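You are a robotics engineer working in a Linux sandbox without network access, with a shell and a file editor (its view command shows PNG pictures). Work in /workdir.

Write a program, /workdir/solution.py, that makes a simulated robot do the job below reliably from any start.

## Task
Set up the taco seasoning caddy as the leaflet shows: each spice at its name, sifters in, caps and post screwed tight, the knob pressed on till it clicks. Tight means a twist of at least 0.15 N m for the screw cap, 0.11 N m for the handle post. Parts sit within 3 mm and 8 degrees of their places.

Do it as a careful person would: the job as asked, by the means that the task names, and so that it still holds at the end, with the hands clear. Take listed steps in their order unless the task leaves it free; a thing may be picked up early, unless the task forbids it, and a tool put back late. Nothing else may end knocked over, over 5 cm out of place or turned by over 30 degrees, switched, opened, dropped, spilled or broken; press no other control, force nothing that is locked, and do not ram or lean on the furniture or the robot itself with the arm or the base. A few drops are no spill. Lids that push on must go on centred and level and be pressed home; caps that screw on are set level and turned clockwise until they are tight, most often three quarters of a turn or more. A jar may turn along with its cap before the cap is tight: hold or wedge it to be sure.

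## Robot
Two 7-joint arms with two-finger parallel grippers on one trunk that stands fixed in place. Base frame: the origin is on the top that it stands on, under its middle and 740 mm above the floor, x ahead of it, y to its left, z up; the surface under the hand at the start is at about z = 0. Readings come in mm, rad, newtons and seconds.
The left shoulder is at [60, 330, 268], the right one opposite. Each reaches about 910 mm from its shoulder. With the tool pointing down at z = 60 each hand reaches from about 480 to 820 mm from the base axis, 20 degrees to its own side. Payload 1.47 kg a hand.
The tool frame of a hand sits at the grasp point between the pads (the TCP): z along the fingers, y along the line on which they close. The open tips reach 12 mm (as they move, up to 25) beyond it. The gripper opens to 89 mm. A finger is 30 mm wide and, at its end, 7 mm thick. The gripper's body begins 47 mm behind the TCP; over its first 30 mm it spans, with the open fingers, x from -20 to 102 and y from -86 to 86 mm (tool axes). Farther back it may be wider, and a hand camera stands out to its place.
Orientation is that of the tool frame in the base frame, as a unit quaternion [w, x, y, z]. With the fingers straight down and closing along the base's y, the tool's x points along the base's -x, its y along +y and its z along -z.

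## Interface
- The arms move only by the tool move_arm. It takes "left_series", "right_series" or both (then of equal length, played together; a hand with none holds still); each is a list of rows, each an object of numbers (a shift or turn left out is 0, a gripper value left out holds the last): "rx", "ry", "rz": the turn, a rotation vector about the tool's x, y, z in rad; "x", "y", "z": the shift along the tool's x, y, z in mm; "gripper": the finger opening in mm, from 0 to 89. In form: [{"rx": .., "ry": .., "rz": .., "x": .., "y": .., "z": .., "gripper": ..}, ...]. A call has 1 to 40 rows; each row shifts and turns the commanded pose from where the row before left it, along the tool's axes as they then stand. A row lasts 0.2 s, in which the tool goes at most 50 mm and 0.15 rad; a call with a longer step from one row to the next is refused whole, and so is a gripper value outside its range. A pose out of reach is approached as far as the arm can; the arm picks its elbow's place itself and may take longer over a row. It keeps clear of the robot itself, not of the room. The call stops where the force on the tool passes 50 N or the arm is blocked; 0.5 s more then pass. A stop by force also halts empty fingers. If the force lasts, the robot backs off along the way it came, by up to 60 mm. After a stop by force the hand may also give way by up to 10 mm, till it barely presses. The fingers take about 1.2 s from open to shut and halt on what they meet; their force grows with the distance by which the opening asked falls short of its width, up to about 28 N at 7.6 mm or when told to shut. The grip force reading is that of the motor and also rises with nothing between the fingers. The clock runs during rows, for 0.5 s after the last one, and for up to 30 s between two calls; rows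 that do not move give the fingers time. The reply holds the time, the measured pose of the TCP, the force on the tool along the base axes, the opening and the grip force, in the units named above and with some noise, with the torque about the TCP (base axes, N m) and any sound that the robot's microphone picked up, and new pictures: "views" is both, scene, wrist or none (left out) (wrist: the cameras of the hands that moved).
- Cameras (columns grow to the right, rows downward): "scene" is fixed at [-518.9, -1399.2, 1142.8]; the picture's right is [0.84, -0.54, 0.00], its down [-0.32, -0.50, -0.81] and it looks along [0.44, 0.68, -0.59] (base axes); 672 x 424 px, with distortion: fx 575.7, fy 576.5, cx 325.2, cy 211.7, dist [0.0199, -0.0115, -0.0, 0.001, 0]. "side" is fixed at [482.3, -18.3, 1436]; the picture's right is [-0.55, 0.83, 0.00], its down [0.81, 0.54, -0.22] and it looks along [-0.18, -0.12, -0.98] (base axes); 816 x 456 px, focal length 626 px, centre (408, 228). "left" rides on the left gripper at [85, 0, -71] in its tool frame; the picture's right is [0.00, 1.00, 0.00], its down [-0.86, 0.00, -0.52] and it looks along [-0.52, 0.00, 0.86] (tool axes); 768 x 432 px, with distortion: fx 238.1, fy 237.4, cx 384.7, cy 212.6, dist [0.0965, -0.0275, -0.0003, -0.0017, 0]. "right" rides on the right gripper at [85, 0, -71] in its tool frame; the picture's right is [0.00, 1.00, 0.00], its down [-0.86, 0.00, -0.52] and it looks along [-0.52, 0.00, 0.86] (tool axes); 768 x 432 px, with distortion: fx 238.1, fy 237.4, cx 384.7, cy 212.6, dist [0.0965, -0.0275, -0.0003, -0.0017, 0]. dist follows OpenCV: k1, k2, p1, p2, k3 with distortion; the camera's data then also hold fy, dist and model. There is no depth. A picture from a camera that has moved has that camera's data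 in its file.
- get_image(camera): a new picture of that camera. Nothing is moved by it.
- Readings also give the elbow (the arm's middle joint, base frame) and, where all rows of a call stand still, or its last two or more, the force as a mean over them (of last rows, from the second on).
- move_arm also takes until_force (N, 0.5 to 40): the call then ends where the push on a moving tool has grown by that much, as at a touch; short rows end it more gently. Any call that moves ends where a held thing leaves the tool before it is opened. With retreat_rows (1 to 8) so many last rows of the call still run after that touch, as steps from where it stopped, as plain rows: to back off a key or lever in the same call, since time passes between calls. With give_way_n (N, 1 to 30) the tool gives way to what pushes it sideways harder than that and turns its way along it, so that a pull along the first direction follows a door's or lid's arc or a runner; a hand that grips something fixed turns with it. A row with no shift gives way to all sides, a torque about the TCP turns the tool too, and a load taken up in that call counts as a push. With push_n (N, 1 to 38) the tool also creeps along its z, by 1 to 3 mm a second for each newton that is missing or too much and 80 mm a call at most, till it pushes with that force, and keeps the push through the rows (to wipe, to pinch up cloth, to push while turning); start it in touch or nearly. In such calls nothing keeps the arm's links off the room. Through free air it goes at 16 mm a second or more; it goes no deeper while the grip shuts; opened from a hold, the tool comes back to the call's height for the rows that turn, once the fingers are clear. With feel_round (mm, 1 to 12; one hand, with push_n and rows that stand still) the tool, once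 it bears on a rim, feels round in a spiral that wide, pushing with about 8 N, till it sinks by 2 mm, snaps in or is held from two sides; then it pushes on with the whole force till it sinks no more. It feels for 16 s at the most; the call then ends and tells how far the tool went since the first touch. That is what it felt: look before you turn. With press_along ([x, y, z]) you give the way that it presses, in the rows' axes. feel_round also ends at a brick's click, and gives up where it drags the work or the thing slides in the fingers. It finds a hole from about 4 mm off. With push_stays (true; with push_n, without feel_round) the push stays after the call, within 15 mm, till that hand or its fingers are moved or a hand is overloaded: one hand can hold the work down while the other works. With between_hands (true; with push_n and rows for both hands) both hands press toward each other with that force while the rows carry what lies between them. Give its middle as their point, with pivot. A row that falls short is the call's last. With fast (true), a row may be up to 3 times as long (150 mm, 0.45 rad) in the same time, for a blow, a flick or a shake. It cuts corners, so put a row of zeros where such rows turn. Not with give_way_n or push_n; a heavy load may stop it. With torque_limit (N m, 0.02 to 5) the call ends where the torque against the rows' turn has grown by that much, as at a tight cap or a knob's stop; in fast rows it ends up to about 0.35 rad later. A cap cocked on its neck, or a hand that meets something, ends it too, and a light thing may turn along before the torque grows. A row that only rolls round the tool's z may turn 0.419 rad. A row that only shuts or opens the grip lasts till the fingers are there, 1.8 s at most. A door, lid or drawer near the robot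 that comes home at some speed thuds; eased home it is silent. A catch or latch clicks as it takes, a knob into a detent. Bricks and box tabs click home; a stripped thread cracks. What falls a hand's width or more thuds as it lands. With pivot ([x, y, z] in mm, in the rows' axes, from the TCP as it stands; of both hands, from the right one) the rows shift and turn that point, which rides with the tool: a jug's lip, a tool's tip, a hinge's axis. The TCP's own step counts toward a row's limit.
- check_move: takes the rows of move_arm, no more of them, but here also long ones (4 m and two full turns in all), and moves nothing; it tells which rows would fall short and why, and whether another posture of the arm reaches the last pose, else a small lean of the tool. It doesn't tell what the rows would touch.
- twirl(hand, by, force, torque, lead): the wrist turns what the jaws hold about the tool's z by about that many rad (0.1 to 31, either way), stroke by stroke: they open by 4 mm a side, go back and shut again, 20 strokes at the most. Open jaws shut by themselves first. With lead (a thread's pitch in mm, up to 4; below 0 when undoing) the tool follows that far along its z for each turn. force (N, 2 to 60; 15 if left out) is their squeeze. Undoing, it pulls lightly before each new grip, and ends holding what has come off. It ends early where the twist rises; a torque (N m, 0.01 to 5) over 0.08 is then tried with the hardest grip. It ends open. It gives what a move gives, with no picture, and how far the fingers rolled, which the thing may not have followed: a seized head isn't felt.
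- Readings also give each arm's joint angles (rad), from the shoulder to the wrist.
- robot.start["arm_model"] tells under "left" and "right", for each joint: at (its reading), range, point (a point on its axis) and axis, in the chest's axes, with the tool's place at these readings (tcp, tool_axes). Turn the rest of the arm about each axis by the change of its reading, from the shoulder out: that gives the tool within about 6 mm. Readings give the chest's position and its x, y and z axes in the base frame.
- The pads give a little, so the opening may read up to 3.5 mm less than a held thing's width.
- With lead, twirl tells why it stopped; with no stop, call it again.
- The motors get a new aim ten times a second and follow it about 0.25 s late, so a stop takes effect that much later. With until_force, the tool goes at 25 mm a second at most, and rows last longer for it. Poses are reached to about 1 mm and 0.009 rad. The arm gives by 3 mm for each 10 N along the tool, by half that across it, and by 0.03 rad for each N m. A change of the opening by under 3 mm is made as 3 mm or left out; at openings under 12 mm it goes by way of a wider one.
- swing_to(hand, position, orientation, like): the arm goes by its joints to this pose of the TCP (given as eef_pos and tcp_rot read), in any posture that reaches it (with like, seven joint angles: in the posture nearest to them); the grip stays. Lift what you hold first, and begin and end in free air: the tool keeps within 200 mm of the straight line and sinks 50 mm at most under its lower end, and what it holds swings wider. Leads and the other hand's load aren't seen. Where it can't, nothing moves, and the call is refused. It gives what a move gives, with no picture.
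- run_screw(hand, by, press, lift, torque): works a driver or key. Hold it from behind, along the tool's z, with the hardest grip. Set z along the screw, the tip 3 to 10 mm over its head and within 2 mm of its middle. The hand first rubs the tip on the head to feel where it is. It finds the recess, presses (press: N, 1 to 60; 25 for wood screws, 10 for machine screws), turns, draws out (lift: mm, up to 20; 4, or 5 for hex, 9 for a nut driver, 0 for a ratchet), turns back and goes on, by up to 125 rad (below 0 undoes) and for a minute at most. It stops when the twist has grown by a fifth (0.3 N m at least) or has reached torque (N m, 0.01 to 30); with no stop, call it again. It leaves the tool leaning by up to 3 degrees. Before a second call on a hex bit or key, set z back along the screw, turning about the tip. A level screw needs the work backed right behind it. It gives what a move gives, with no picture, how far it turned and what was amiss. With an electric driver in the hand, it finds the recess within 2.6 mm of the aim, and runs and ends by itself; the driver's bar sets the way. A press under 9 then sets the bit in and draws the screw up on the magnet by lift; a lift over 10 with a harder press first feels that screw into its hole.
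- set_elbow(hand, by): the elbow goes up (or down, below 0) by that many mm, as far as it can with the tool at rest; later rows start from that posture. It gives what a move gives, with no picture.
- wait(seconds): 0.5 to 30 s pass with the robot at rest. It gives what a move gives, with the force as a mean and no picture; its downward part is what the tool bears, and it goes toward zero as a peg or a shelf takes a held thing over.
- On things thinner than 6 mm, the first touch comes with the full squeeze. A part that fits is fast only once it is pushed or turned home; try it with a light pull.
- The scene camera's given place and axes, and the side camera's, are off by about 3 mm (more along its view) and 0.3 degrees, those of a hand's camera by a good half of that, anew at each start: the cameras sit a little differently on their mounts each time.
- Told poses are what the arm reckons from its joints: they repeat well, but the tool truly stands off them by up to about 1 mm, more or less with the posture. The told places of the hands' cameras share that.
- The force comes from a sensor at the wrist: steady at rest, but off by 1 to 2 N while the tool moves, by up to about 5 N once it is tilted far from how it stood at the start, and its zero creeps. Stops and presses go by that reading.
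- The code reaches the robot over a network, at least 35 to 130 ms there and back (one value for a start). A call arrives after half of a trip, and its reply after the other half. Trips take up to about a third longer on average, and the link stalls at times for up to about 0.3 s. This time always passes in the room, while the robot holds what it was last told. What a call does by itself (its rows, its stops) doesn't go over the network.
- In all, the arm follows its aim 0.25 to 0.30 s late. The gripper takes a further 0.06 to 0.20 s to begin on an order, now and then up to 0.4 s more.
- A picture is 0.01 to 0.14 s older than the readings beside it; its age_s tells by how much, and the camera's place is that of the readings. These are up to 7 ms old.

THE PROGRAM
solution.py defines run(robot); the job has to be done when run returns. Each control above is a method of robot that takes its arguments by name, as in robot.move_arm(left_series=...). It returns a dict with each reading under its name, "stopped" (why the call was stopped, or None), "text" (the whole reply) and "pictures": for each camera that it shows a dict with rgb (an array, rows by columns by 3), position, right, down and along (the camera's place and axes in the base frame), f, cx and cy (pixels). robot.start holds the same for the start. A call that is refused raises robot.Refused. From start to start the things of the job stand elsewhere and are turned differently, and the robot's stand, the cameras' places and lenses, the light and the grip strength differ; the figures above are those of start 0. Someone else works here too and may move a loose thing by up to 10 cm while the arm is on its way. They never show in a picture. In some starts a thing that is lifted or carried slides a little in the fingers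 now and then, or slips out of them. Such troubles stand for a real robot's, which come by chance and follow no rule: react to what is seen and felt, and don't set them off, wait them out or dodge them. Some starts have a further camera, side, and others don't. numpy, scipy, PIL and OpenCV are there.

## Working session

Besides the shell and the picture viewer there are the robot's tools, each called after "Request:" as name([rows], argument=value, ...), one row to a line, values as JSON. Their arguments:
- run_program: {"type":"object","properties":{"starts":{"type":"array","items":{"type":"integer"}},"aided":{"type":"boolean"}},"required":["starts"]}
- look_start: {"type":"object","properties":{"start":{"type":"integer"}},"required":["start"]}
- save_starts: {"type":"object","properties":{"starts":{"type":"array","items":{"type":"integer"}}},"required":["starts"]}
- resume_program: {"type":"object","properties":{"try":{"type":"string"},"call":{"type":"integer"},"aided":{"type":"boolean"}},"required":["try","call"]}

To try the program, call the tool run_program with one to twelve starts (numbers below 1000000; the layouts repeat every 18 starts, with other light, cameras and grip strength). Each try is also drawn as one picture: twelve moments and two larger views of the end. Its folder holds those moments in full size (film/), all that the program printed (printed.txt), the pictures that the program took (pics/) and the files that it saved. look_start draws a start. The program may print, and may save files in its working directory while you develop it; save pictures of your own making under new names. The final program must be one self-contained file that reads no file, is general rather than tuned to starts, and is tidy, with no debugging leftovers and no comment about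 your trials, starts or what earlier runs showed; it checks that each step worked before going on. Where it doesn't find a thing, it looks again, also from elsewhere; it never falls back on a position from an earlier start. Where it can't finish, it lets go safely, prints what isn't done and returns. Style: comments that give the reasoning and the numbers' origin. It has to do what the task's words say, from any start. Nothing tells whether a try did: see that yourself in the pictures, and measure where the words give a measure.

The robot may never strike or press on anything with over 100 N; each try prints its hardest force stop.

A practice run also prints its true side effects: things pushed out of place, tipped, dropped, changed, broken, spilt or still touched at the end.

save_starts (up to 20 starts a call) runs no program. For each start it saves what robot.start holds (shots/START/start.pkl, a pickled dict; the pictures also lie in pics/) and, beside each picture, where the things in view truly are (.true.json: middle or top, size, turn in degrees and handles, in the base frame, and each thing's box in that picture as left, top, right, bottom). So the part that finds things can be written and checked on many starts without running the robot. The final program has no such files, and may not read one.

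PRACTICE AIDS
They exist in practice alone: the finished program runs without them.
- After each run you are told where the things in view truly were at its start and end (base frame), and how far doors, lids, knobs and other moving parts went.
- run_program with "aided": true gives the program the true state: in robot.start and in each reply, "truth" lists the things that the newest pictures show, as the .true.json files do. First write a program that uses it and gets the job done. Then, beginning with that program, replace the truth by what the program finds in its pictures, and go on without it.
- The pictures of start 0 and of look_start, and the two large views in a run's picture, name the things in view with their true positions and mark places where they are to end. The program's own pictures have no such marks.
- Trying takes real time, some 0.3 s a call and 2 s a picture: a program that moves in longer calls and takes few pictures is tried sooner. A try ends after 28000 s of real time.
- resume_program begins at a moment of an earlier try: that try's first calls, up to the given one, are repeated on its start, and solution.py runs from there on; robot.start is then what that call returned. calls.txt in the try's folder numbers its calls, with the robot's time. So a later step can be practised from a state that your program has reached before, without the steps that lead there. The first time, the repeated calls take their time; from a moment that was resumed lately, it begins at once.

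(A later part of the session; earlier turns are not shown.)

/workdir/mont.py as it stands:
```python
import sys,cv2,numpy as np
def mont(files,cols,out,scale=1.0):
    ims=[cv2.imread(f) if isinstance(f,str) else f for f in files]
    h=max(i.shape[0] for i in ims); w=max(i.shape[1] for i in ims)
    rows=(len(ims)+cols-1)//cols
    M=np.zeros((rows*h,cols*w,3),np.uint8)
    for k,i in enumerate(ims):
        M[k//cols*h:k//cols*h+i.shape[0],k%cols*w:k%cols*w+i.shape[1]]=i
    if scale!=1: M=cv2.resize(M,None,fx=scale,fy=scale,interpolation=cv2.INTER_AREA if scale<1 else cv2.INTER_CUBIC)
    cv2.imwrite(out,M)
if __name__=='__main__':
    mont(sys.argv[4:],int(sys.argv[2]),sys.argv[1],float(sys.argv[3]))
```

View /workdir/tmp/m.png

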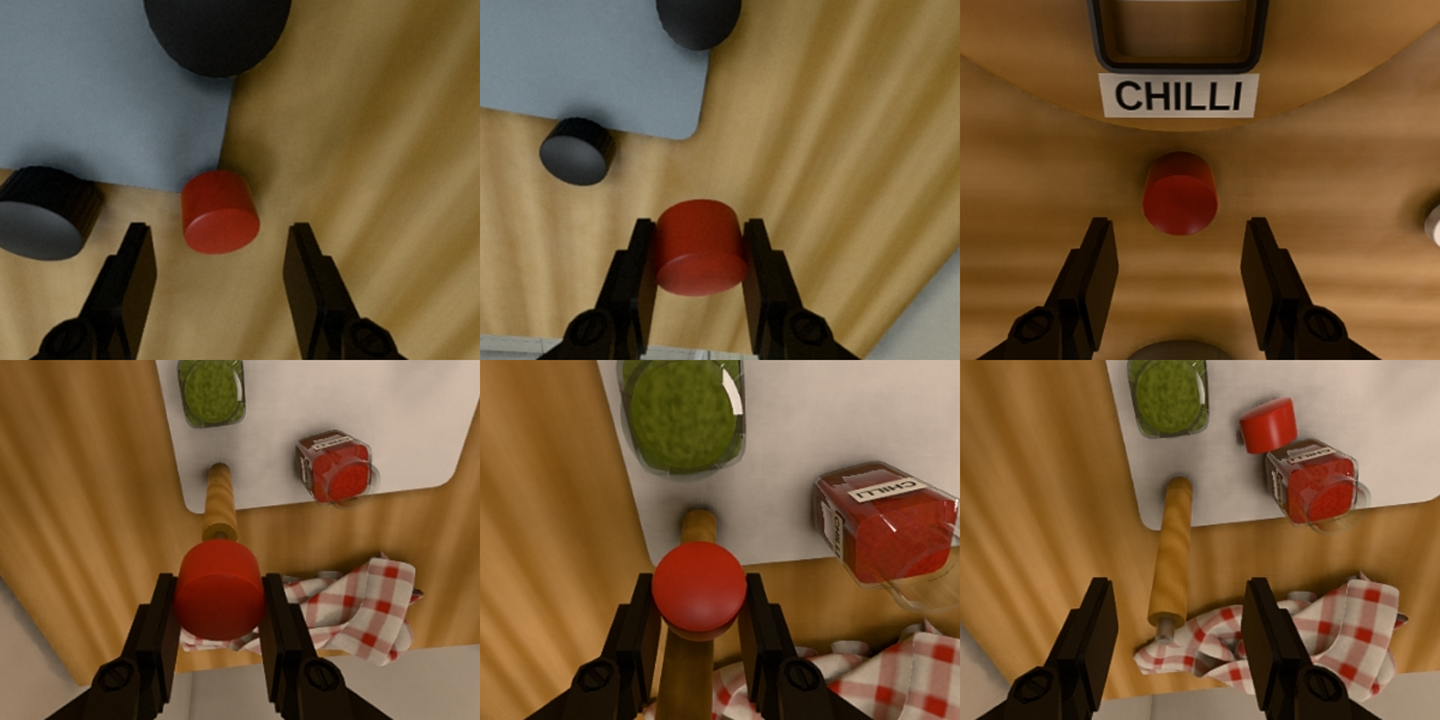

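```bash
cd /workdir && ls && cat geo.py kin.py
```

```text
base.py
exp.py
fit0.py
geo.py
kin.py
lg.sh
mont.py
pics
pk.py
runs
shots
solution.py
src
start0
summ.py
summ.txt
tmp
import numpy as np, cv2, pickle
from scipy.spatial.transform import Rotation as Rot
class View:
    def __init__(s,p):
        s.rgb=p['rgb']; s.c=np.array(p['position'],float)
        s.R=np.array([p['right'],p['down'],p['along']],float)
        u,_,vt=np.linalg.svd(s.R); s.R=u@vt
        s.fx=p['f']; s.fy=p.get('fy',p['f']); s.cx=p['cx']; s.cy=p['cy']
        s.d=np.array(p.get('dist',[0]*5),float); s.state=p.get('state'); s.truth=p.get('truth')
    def proj(s,P):
        q=(np.asarray(P,float)-s.c)@s.R.T
        x=q[...,0]/q[...,2]; y=q[...,1]/q[...,2]
        k1,k2,p1,p2,k3=s.d; r2=x*x+y*y; g=1+r2*(k1+r2*(k2+r2*k3))
        return np.stack([s.fx*(x*g+2*p1*x*y+p2*(r2+2*x*x))+s.cx, s.fy*(y*g+p1*(r2+2*y*y)+2*p2*x*y)+s.cy],-1)
    def ray(s,uv):
        uv=np.asarray(uv,float); xd=(uv[...,0]-s.cx)/s.fx; yd=(uv[...,1]-s.cy)/s.fy
        x,y=xd.copy(),yd.copy(); k1,k2,p1,p2,k3=s.d
        for _ in range(15):
            r2=x*x+y*y; g=1+r2*(k1+r2*(k2+r2*k3))
            x,y=(xd-2*p1*x*y-p2*(r2+2*x*x))/g,(yd-p1*(r2+2*y*y)-2*p2*x*y)/g
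        d=np.stack([x,y,np.ones_like(x)],-1)@s.R
        return d/np.linalg.norm(d,axis=-1,keepdims=True)
    def hit(s,uv,z):
        d=s.ray(uv); return s.c+d*((z-s.c[2])/d[...,2])[...,None]
    def plan(s,x0,x1,y0,y1,z,res):
        # rows: x decreasing, cols: y decreasing (as seen from robot)
        X,Y=np.meshgrid(np.arange(x1,x0,-res),np.arange(y1,y0,-res),indexing='ij')
        uv=s.proj(np.stack([X,Y,np.full_like(X,z,dtype=float)],-1)).astype(np.float32)
        return cv2.remap(s.rgb,uv[...,0],uv[...,1],cv2.INTER_CUBIC)
def load(f): return View(pickle.load(open(f,'rb')))
def tri(views,uvs):
    A=np.zeros((3,3)); b=np.zeros(3)
    for v,uv in zip(views,uvs):
        d=v.ray(uv); M=np.eye(3)-np.outer(d,d); A+=M; b+=M@v.c
    return np.linalg.solve(A,b)
import numpy as np
from scipy.spatial.transform import Rotation as Rot
def rotv(v):
    v=np.asarray(v,float); a=np.linalg.norm(v)
    if a<1e-12: return np.eye(3)
    x,y,z=v/a; K=np.array([[0,-z,y],[z,0,-x],[-y,x,0]])
    return np.eye(3)+np.sin(a)*K+(1-np.cos(a))*K@K
class Kin:
    def __init__(s,start,h):
        m=start['arm_model'][h]; c=np.array(start['chest position']); A=np.array(start['chest axes']).T
        s.q0=np.array(m['at']); s.lim=np.array(m['range'])
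        s.pt=np.array(m['point'])@A.T+c; s.ax=np.array(m['axis'])@A.T; s.ax/=np.linalg.norm(s.ax,axis=1,keepdims=True)
        s.p0=A@np.array(m['tcp'])+c; s.R0=A@np.array(m['tool_axes']).T
        s.base=s.pt[0,:2]; s.sg=np.sign(s.ax[0,2])
    def fk(s,q):
        R=np.eye(3); t=np.zeros(3); P=[];W=[]
        for i in range(7):
            P.append(R@s.pt[i]+t); W.append(R@s.ax[i])
            Q=rotv(s.ax[i]*(q[i]-s.q0[i])); t=R@(s.pt[i]-Q@s.pt[i])+t; R=R@Q
        return R@s.p0+t,R@s.R0,np.array(P),np.array(W)
    def ik(s,p,R,q=None,free=(0,1,3,4,5,6)):
        if q is None:
            d=(np.asarray(p)-200*R[:,2])[:2]-s.base; az=np.arctan2(d[1],d[0])
            yaw=np.arctan2(R[1,0]+R[0,1],R[0,0]-R[1,1])
            q=np.array([az*s.sg,-0.1,0,2,0,1.2,s.sg*((az-yaw+np.pi)%(2*np.pi)-np.pi)])
        q=np.array(q,float); free=list(free)
        for it in range(40):
            a,B,P,W=s.fk(q); e=np.r_[(p-a)/300,Rot.from_matrix(R@B.T).as_rotvec()]
            if np.abs(e).max()<3e-4: return q
            J=np.r_[np.cross(W,a-P).T/300,W.T][:,free]
            d=J.T@np.linalg.solve(J@J.T+1e-4*np.eye(6),e); q[free]+=d*min(1,0.5/np.abs(d).max())
        return None
```

```bash
cd /workdir && cat base.py fit0.py pk.py && cat summ.txt | head -60 && ls runs
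```

```text
import time, pickle, os, sys
import numpy as np
from scipy.spatial.transform import Rotation as Rot

def quat2R(q): return Rot.from_quat([q[1],q[2],q[3],q[0]]).as_matrix()
def R2quat(R):
    q=Rot.from_matrix(R).as_quat(); return [float(q[3]),float(q[0]),float(q[1]),float(q[2])]
def down(yaw_deg, pitch_deg=0, roll_deg=0):
    a=np.radians(yaw_deg)
    x=np.array([np.cos(a),np.sin(a),0]); z=np.array([0,0,-1.]); y=np.cross(z,x)
    return np.column_stack([x,y,z])@Rot.from_euler('y',pitch_deg,degrees=True).as_matrix()@Rot.from_euler('x',roll_deg,degrees=True).as_matrix()
CAM=np.array([85,0,-71.]); CAMALONG=np.array([-0.515,0,0.857])
def look(target,dist,yaw,elev):
    # camera at yaw side of target, looking at it from elevation elev
    R=down(yaw,elev-59)
    a=R@CAMALONG
    c=np.array(target,float)-a*dist
    return c-R@CAM,R
class Bot:
    def __init__(s,robot):
        s.r=robot; s.last=robot.start; s.n=0
        s.cmd={h:s.pose(h) for h in('left','right')}
    def pose(s,h): return np.array(s.last[h+'_eef_pos'],float), quat2R(s.last[h+'_tcp_rot'])
    def sync(s,h): s.cmd[h]=s.pose(h)
    def rows(s,h,p,R,step=45,rstep=0.14,grip=None,frm=None):
        p0,R0=frm if frm is not None else s.cmd[h]
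        p=np.array(p,float)
        rv=Rot.from_matrix(R0.T@R).as_rotvec()
        n=max(1,int(np.ceil(max(np.linalg.norm(p-p0)/step,np.linalg.norm(rv)/rstep))))
        out=[];Rc=R0
        for i in range(n):
            d=Rc.T@((p-p0)/n)
            row=dict(x=d[0],y=d[1],z=d[2],rx=rv[0]/n,ry=rv[1]/n,rz=rv[2]/n)
            row={k:float(v) for k,v in row.items()}
            if grip is not None: row['gripper']=grip
            out.append(row); Rc=Rc@Rot.from_rotvec(rv/n).as_matrix()
        return out
    def log(s,h,what,t):
        L=s.last
        p,R=s.pose(h)
        extra=[l for l in L['text'].split('\n') if not l.startswith(('t:','left_','right_','chest','left joints','right joints'))]
        e=p-s.cmd[h][0]; er=np.degrees(Rot.from_matrix(R@s.cmd[h][1].T).as_rotvec())
        print(f"[{time.time()-t:.1f}s] t={L['t']} {h} {what} pos={L[h+'_eef_pos']} yaw={np.degrees(np.arctan2(R[1,0],R[0,0])):.1f} e={np.round(e,1)} {np.round(er,1)} F={L[h+'_wrist_force']} T={L[h+'_torque']} w={L[h+'_gripper_width']} gf={L[h+'_gripper_force']} {extra or ''}",flush=True)
    def move(s,h,rows,**kw):
        t=time.time()
        s.last=s.r.move_arm(**{h+'_series':rows},**kw)
        p,R=s.cmd[h]; p0=p
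        for r in rows:
            p=p+R@np.array([r.get(k,0) for k in 'xyz']); R=R@Rot.from_rotvec([r.get(k,0) for k in('rx','ry','rz')]).as_matrix()
        s.cmd[h]=(p,R)
        s.log(h,f'n={len(rows)} {kw or ""}',t)
        if s.last['stopped'] or 'push_n' in kw:
            m=s.pose(h)[0]; d=p-p0
            if np.linalg.norm(d)>1 and 'push_n' not in kw:
                d/=np.linalg.norm(d); s.cmd[h]=(p0+d*((m-p0)@d),R)
            else: s.sync(h)
        return s.last
    def go(s,h,p,R=None,step=45,grip=None,**kw):
        if R is None: R=s.cmd[h][1]
        rows=s.rows(h,p,R,step=step,grip=grip)
        while len(rows)>40: s.move(h,rows[:40],**kw); rows=rows[40:]
        return s.move(h,rows,**kw)
    def rel(s,h,d,**kw): return s.go(h,s.cmd[h][0]+np.array(d,float),**kw)
    def trim(s,h,p,R,n=1):
        for _ in range(n):
            m,Rm=s.pose(h); c,Rc=s.cmd[h]
            s.go(h,c+np.array(p)-m,R@Rm.T@Rc)
            m,Rm=s.pose(h); print('   trim err',np.round(m-p,2),np.degrees(Rot.from_matrix(Rm@R.T).as_rotvec()).round(2))
    def lift(s,h,dz,**kw):
        s.move(h,[dict(z=-dz/3,**kw)]*3); s.sync(h)
    def grip(s,h,w): return s.move(h,[{'gripper':w}])
    def call(s,name,h,**kw):
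        t=time.time()
        s.last=getattr(s.r,name)(hand=h,**kw); s.log(h,f'{name} {kw}',t); s.sync(h); return s.last
    def wait(s,h,sec=0.5):
        t=time.time(); s.last=s.r.wait(seconds=sec); s.log(h,'wait',t); return s.last
    def swing(s,h,p,R,like=None):
        t=time.time()
        kw={} if like is None else {'like':[float(v) for v in like]}
        try:
            s.last=s.r.swing_to(hand=h,position=[float(v) for v in p],orientation=R2quat(R),**kw)
            s.cmd[h]=(np.array(p,float),R)
            s.log(h,f"swing q={s.last[h+'_joint angles']}",t)
            return True
        except s.r.Refused as e:
            print('swing refused',h,p,e); return False
    def pic(s,cam,name):
        t=time.time()
        r=s.r.get_image(camera=cam)
        p=dict(r['pictures'][cam]); p['state']={k:v for k,v in s.last.items() if k not in('pictures','text','arm_model')}
        p['truth']=r.get('truth')
        pickle.dump(p,open(name+'.pkl','wb'))
        return r
from geo import *
from scipy.optimize import least_squares
from scipy.ndimage import map_coordinates, gaussian_filter1d
from mont import mont
import copy
def rsq(h,r,n=6,m=2):
    pts=[];nr=[]
    for k in range(4):
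        a=k*np.pi/2; c,s=np.cos(a),np.sin(a); Q=np.array([[c,-s],[s,c]])
        for t in np.linspace(-1,1,n): pts.append(Q@[h,t*(h-r)*0.9]); nr.append(Q@[1,0])
        for b in (np.arange(m)+.5)/m*np.pi/2:
            d=np.array([np.cos(b),np.sin(b)]); pts.append(Q@((h-r)+r*d)); nr.append(Q@d)
    return np.array(pts),np.array(nr)
names='x y z yaw Rp hin hout H rin rout cx cy cz rx ry rz bias'.split()
def corrected(v,x):
    w=copy.copy(v); dR=Rot.from_rotvec(np.radians(x[13:16])).as_matrix()
    w.c=v.c+v.R.T@x[10:13]; w.R=dR@v.R; return w
def model(x):
    P=[];N=[];kind=[];other=[]
    for k in range(5):
        a=np.radians(x[3]+72*k); Q=np.array([[np.cos(a),-np.sin(a)],[np.sin(a),np.cos(a)]])
        for j,(h,r,sg) in enumerate(((x[6],x[9],1),(x[5],x[8],-1))):
            p,n=rsq(h,r); p=(p+[x[4],0])@Q.T+x[:2]; n=sg*n@Q.T
            for top in (0,1):
                P.append(np.c_[p,np.full(len(p),x[2]+top*x[7])]); N.append(np.c_[n,np.zeros(len(n))]); kind+= [(k,j,top)]*len(p)
    return np.vstack(P),np.vstack(N),np.array(kind)
def measure(v,x,rng):
    P,N,kind=model(x)
    front=((v.c-P)*N).sum(1)>0
    use=np.where(kind[:,2]==1,~front,front)
    uv=v.proj(P); T=np.cross([0,0,1],N); t=v.proj(P+0.1*T)-uv; n=np.c_[-t[:,1],t[:,0]]; n/=np.linalg.norm(n,axis=1,keepdims=True)
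    n*=np.sign(((v.proj(P+0.1*N)-uv)*n).sum(1))[:,None]
    g=v.rgb.astype(float).mean(2)
    s=np.arange(-rng-3,rng+3.01,0.25)
    pp=uv[:,None]+s[None,:,None]*n[:,None]
    prof=map_coordinates(g,[pp[...,1],pp[...,0]],order=1,mode='nearest')
    d=gaussian_filter1d(prof,2.5,axis=1,order=1)*4
    d[:,np.abs(s)>rng]=-1
    i=np.clip(d.argmax(1),1,len(s)-2); r=np.arange(len(i))
    a,b,c=d[r,i-1],d[r,i],d[r,i+1]
    off=s[i]+0.25*0.5*(a-c)/(a-2*b+c-1e-9)
    use&=(b>8)&(a>0)&(c>0)&(prof[r,np.maximum(i-7,0)]<45)&(prof[r,np.minimum(i+7,len(s)-1)]<130)&(uv[:,0]>5)&(uv[:,0]<763)&(uv[:,1]>5)&(uv[:,1]<427)
    return use,uv+off[:,None]*n,n
if __name__=='__main__':
  V=[load(f'runs/003_start6/caddy{k}.pkl') for k in range(8)]
  x=np.array([346,-2,23,180,68,22,25,20,3,6,0,0,0,0,0,0,0.])
  for rng in (6,5,4,3,2,1.5,1.5):
    M=[measure(corrected(v,x),x,rng) for v in V]
    def res(x):
        P=model(x)[0]
        out=[((corrected(v,x).proj(P[u])-q[u])*n[u]).sum(1)+x[16] for v,(u,q,n) in zip(V,M)]
        return np.concatenate(out+[x[10:13]/1.7*0.3,x[13:16]/0.2*0.3])
    r=least_squares(res,x,loss='cauchy',f_scale=0.3*rng/1.5); x=r.x
    print(rng,len(r.fun),np.median(np.abs(r.fun)).round(3),dict(zip(names,x.round(2).tolist())))
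  ims=[]
  for k in (0,5,7):
    v=V[k];u,q,n=M[k]; im=cv2.resize(v.rgb[:,:,::-1],None,fx=2,fy=2,interpolation=cv2.INTER_CUBIC)
    for p in corrected(v,x).proj(model(x)[0][u]): cv2.circle(im,tuple(((p*2+.5)*16).astype(int)),16,(0,255,0),-1,cv2.LINE_AA,4)
    ims.append(im[100:760,420:1120])
  mont(ims,3,'tmp/m1.png')
  # per view caddy pose
  for v,(u,q,n) in zip(V,M):
    def res(y):
        xx=x.copy(); xx[:4]=y
        return ((corrected(v,xx).proj(model(xx)[0][u])-q[u])*n[u]).sum(1)+x[16]
    r=least_squares(res,x[:4],loss='cauchy',f_scale=0.3); print((r.x-x[:4]).round(2),u.sum(),np.median(np.abs(r.fun)).round(3))
import sys,pickle,cv2,numpy as np
from mont import mont
# usage: pk.py out cols scale file[:x0,y0,x1,y1] ...
ims=[]
for a in sys.argv[4:]:
    f,*c=a.split(':')
    im=cv2.imread(f) if f.endswith('png') else pickle.load(open(f,'rb'))['rgb'][:,:,::-1]
    if c:
        x0,y0,x1,y1=map(int,c[0].split(',')); im=im[y0:y1,x0:x1]
    ims.append(im)
mont(ims,int(sys.argv[2]),sys.argv[1],float(sys.argv[3]))
=== start 0 ['scene', 'right', 'left', 'side'] L [389.3, -42.7, 282.8] R [360.5, -487.4, 352.9]
   chilli shaker [532.0, 62.0, 21.0] [42.0, 42.0, 82.0] 170.0 90 [0.0, 42.0] 
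   cumin shaker [270.0, 140.0, 48.0] [42.0, 42.0, 82.0] -93.0 0 [7.0, 89.0] 
   garlic shaker [164.0, 117.0, 41.0] [42.0, 42.0, 82.0] 19.0 0 [0.0, 82.0] 
   handle post [440.0, 140.0, 76.0] [22.0, 22.0, 137.0] -90.0 0 [7.0, 144.0] 
   oregano shaker [478.0, -7.0, 48.0] [42.0, 42.0, 82.0] -153.0 0 [7.0, 89.0] 
   paprika shaker [161.0, 12.0, 41.0] [42.0, 42.0, 82.0] -120.0 0 [0.0, 82.0] 
   screw cap [355.0, -590.0, 16.0] [43.0, 43.0, 23.0] 57.0 14 [-2.0, 35.0] 
   screw cap [383.0, -390.0, 19.0] [43.0, 43.0, 23.0] -90.0 0 [7.0, 30.0] 
   screw cap [420.0, -470.0, 19.0] [43.0, 43.0, 23.0] 120.0 0 [7.0, 30.0] 
   screw cap [448.0, -390.0, 19.0] [43.0, 43.0, 23.0] -90.0 0 [7.0, 30.0] 
   screw cap [492.0, -460.0, 17.0] [43.0, 43.0, 23.0] -176.0 16 [0.0, 34.0] 
   sifter insert [173.0, -367.0, 7.0] [34.0, 34.0, 13.0] 26.0 0 [0.0, 13.0] 
   sifter insert [175.0, -441.0, 7.0] [34.0, 34.0, 13.0] 113.0 0 [0.0, 13.0] 
   sifter insert [283.0, -555.0, 14.0] [34.0, 34.0, 13.0] 20.0 0 [7.0, 20.0] 
   sifter insert [310.0, -351.0, 14.0] [34.0, 34.0, 13.0] 84.0 0 [7.0, 20.0] 
   sifter insert [317.0, -465.0, 14.0] [34.0, 34.0, 13.0] -90.0 0 [7.0, 20.0] 
=== start 1 ['scene', 'right', 'left', 'side'] L [354.6, 166.3, 333.7] R [665.1, -330.2, 216.1]
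   chilli shaker [385.0, 330.0, 48.0] [42.0, 42.0, 82.0] -1.0 0 [7.0, 89.0] 
   cumin shaker [170.0, 336.0, 41.0] [42.0, 42.0, 82.0] 104.0 0 [0.0, 82.0] 
   garlic shaker [193.0, 184.0, 44.0] [42.0, 42.0, 82.0] 26.0 9 [-1.0, 89.0] 
   handle post [440.0, 340.0, 76.0] [22.0, 22.0, 137.0] -90.0 0 [7.0, 144.0] 
   oregano shaker [454.0, 268.0, 48.0] [42.0, 42.0, 82.0] -153.0 0 [7.0, 89.0] 
   paprika shaker [307.0, 157.0, 48.0] [42.0, 42.0, 82.0] -170.0 0 [7.0, 89.0] 
   screw cap [383.0, -340.0, 19.0] [43.0, 43.0, 23.0] -90.0 0 [7.0, 30.0] 
   screw cap [383.0, -265.0, 19.0] [43.0, 43.0, 23.0] -90.0 0 [7.0, 30.0] 
   screw cap [383.0, -190.0, 19.0] [43.0, 43.0, 23.0] -90.0 0 [7.0, 30.0] 
   screw cap [448.0, -265.0, 19.0] [43.0, 43.0, 23.0] -90.0 0 [7.0, 30.0] 
   screw cap [481.0, -179.0, 19.0] [43.0, 43.0, 23.0] 9.0 0 [7.0, 30.0] 
   sifter insert [173.0, -168.0, 7.0] [34.0, 34.0, 13.0] -23.0 0 [0.0, 13.0] 
   sifter insert [228.0, -186.0, 14.0] [34.0, 34.0, 13.0] -177.0 0 [7.0, 20.0] 
   sifter insert [287.0, -325.0, 14.0] [34.0, 34.0, 13.0] -115.0 0 [7.0, 20.0] 
   sifter insert [294.0, -258.0, 14.0] [34.0, 34.0, 13.0] 33.0 0 [7.0, 20.0] 
   sifter insert [317.0, -190.0, 14.0] [34.0, 34.0, 13.0] -90.0 0 [7.0, 20.0] 
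=== start 2 ['scene', 'right', 'left', 'side'] L [433.7, 161.4, 294.8] R [411.6, -211.6, 276.9]
   chilli shaker [459.0, 175.0, 48.0] [42.0, 42.0, 82.0] -152.0 0 [7.0, 89.0] 
   cumin shaker [320.0, 340.0, 48.0] [42.0, 42.0, 82.0] -145.0 0 [7.0, 89.0] 
   garlic shaker [169.0, 162.0, 41.0] [42.0, 42.0, 82.0] -114.0 0 [0.0, 82.0] 
   handle post [440.0, 340.0, 76.0] [22.0, 22.0, 137.0] -90.0 0 [7.0, 144.0] 
   oregano shaker [471.0, 249.0, 48.0] [42.0, 42.0, 82.0] 104.0 0 [7.0, 89.0] 
   paprika shaker [223.0, 239.0, 48.0] [42.0, 42.0, 82.0] 111.0 0 [7.0, 89.0] 
   screw cap [337.0, -419.0, 12.0] [43.0, 43.0, 23.0] 93.0 0 [0.0, 23.0] 
   screw cap [383.0, -265.0, 19.0] [43.0, 43.0, 23.0] -90.0 0 [7.0, 30.0] 
   screw cap [383.0, -190.0, 19.0] [43.0, 43.0, 23.0] -90.0 0 [7.0, 30.0] 
   screw cap [448.0, -265.0, 19.0] [43.0, 43.0, 23.0] -90.0 0 [7.0, 30.0] 
   screw cap [492.0, -196.0, 17.0] [43.0, 43.0, 23.0] 105.0 16 [-1.0, 35.0] 
   sifter insert [173.0, -144.0, 7.0] [34.0, 34.0, 13.0] -176.0 0 [0.0, 13.0] 
   sifter insert [223.0, -227.0, 14.0] [34.0, 34.0, 13.0] -27.0 0 [7.0, 20.0] 
   sifter insert [224.0, -164.0, 14.0] [34.0, 34.0, 13.0] -172.0 0 [7.0, 20.0] 
   sifter insert [290.0, -319.0, 14.0] [34.0, 34.0, 13.0] 64.0 0 [7.0, 20.0] 
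   sifter insert [301.0, -156.0, 14.0] [34.0, 34.0, 13.0] -46.0 0 [7.0, 20.0] 
=== start 3 ['scene', 'right', 'left', 'side'] L [379.1, 96.6, 300.6] R [549.6, -329.9, 300.8]
   chilli shaker [459.0, 248.0, 48.0] [42.0, 42.0, 82.0] -32.0 0 [7.0, 89.0] 
   cumin shaker [182.0, 318.0, 21.0] [42.0, 42.0, 82.0] 131.0 90 [0.0, 42.0] 
   garlic shaker [296.0, 252.0, 48.0] [42.0, 42.0, 82.0] 171.0 0 [7.0, 89.0] 
   handle post [448.0, 347.0, 76.0] [22.0, 22.0, 137.0] -91.0 0 [7.0, 144.0] 
   oregano shaker [383.0, 253.0, 48.0] [42.0, 42.0, 82.0] -104.0 0 [7.0, 89.0] 
   paprika shaker [171.0, 189.0, 41.0] [42.0, 42.0, 82.0] -128.0 0 [0.0, 82.0] 
   screw cap [372.0, -419.0, 12.0] [43.0, 43.0, 23.0] 71.0 0 [0.0, 23.0] 
   screw cap [383.0, -265.0, 19.0] [43.0, 43.0, 23.0] -90.0 0 [7.0, 30.0] 
002_start6
003_start6
004_start6
005_start6
006_start6
007_start6
008_start6
009_start6
010_start0
010_start1
010_start3
010_start7
011_start24
011_start42
011_start6
011_start60
012_start24
012_start6
012_start60
013_start102
013_start103
013_start104
013_start105
013_start106
013_start107
013_start116
013_start117
013_start118
013_start119
013_start120
013_start132
```

View /workdir/start0/pics/000_scene.png

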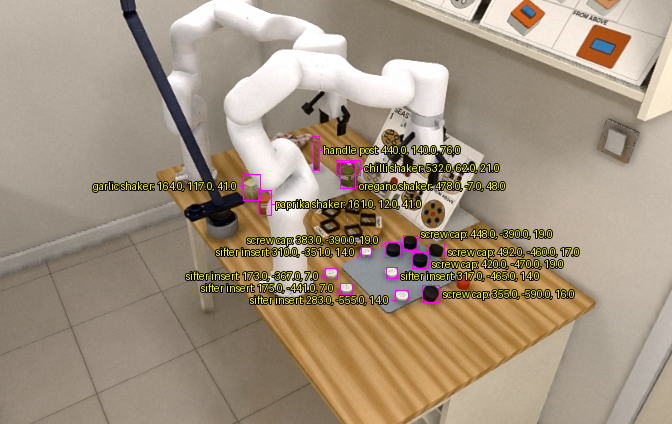

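```bash
cd /workdir && python3 pk.py tmp/m.png 2 1 runs/013_start103/left_A{1,2,3}.pkl runs/013_start103/right_A{1,2,3}.pkl && ls runs/013_start103 | head -120 | tr '\n' ' '; ls runs/003_start6 runs/006_start6 | tr '\n' ' '
```

```text
calls.txt film film.png left_A0.pkl left_A1.pkl left_A2.pkl left_A3.pkl left_A4.pkl left_G0_0.pkl left_G0_1.pkl left_G0_2.pkl left_G0_3.pkl left_G0_4.pkl left_G0_5.pkl left_G0_6.pkl left_G0_7.pkl left_G1_0.pkl left_G1_1.pkl left_G1_2.pkl left_G1_3.pkl left_G1_4.pkl left_G1_5.pkl left_G1_6.pkl left_G1_7.pkl left_G2_0.pkl left_G2_1.pkl left_G2_2.pkl left_G2_3.pkl left_G2_4.pkl left_G2_5.pkl left_G2_6.pkl left_G2_7.pkl left_G3_0.pkl left_G3_1.pkl left_G3_2.pkl left_G3_3.pkl left_G3_4.pkl left_G3_5.pkl left_G3_6.pkl left_G3_7.pkl left_G4_0.pkl left_G4_1.pkl left_G4_2.pkl left_G4_3.pkl left_G4_4.pkl left_G4_5.pkl left_G4_6.pkl left_G4_7.pkl left_K0.pkl left_K1.pkl left_K2.pkl left_K3.pkl log.txt pics printed.txt right_A0.pkl right_A1.pkl right_A2.pkl right_A3.pkl right_A4.pkl right_G0_0.pkl right_G0_1.pkl right_G0_2.pkl right_G0_3.pkl right_G0_4.pkl right_G0_5.pkl right_G0_6.pkl right_G0_7.pkl right_G1_0.pkl right_G1_1.pkl right_G1_2.pkl right_G1_3.pkl right_G1_4.pkl right_G1_5.pkl right_G1_6.pkl right_G1_7.pkl right_G2_0.pkl right_G2_1.pkl right_G2_2.pkl right_G2_3.pkl right_G3_0.pkl right_G3_1.pkl right_G3_2.pkl right_G3_3.pkl right_G3_4.pkl right_G3_5.pkl right_G3_6.pkl right_G3_7.pkl right_G4_0.pkl right_G4_1.pkl right_G4_2.pkl right_G4_3.pkl right_G4_4.pkl right_G4_5.pkl right_G4_6.pkl right_G4_7.pkl right_K0.pkl right_K1.pkl right_K2.pkl right_K3.pkl solution.py runs/003_start6: caddy0.pkl caddy1.pkl caddy2.pkl caddy3.pkl caddy4.pkl caddy5.pkl caddy6.pkl caddy7.pkl calls.txt cap_hand.pkl cap_side.pkl cap_under.pkl film film.png pics printed.txt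 sifter_hand.pkl sifter_side.pkl sifter_under.pkl solution.py  runs/006_start6: c_done.pkl c_on.pkl c_pre.pkl c_tw0.pkl c_tw1.pkl calls.txt film film.png k_above.pkl k_above2.pkl k_above3.pkl p_done.pkl p_on.pkl p_pre.pkl p_tw0.pkl p_tw1.pkl pics printed.txt s_done.pkl solution.py 
```

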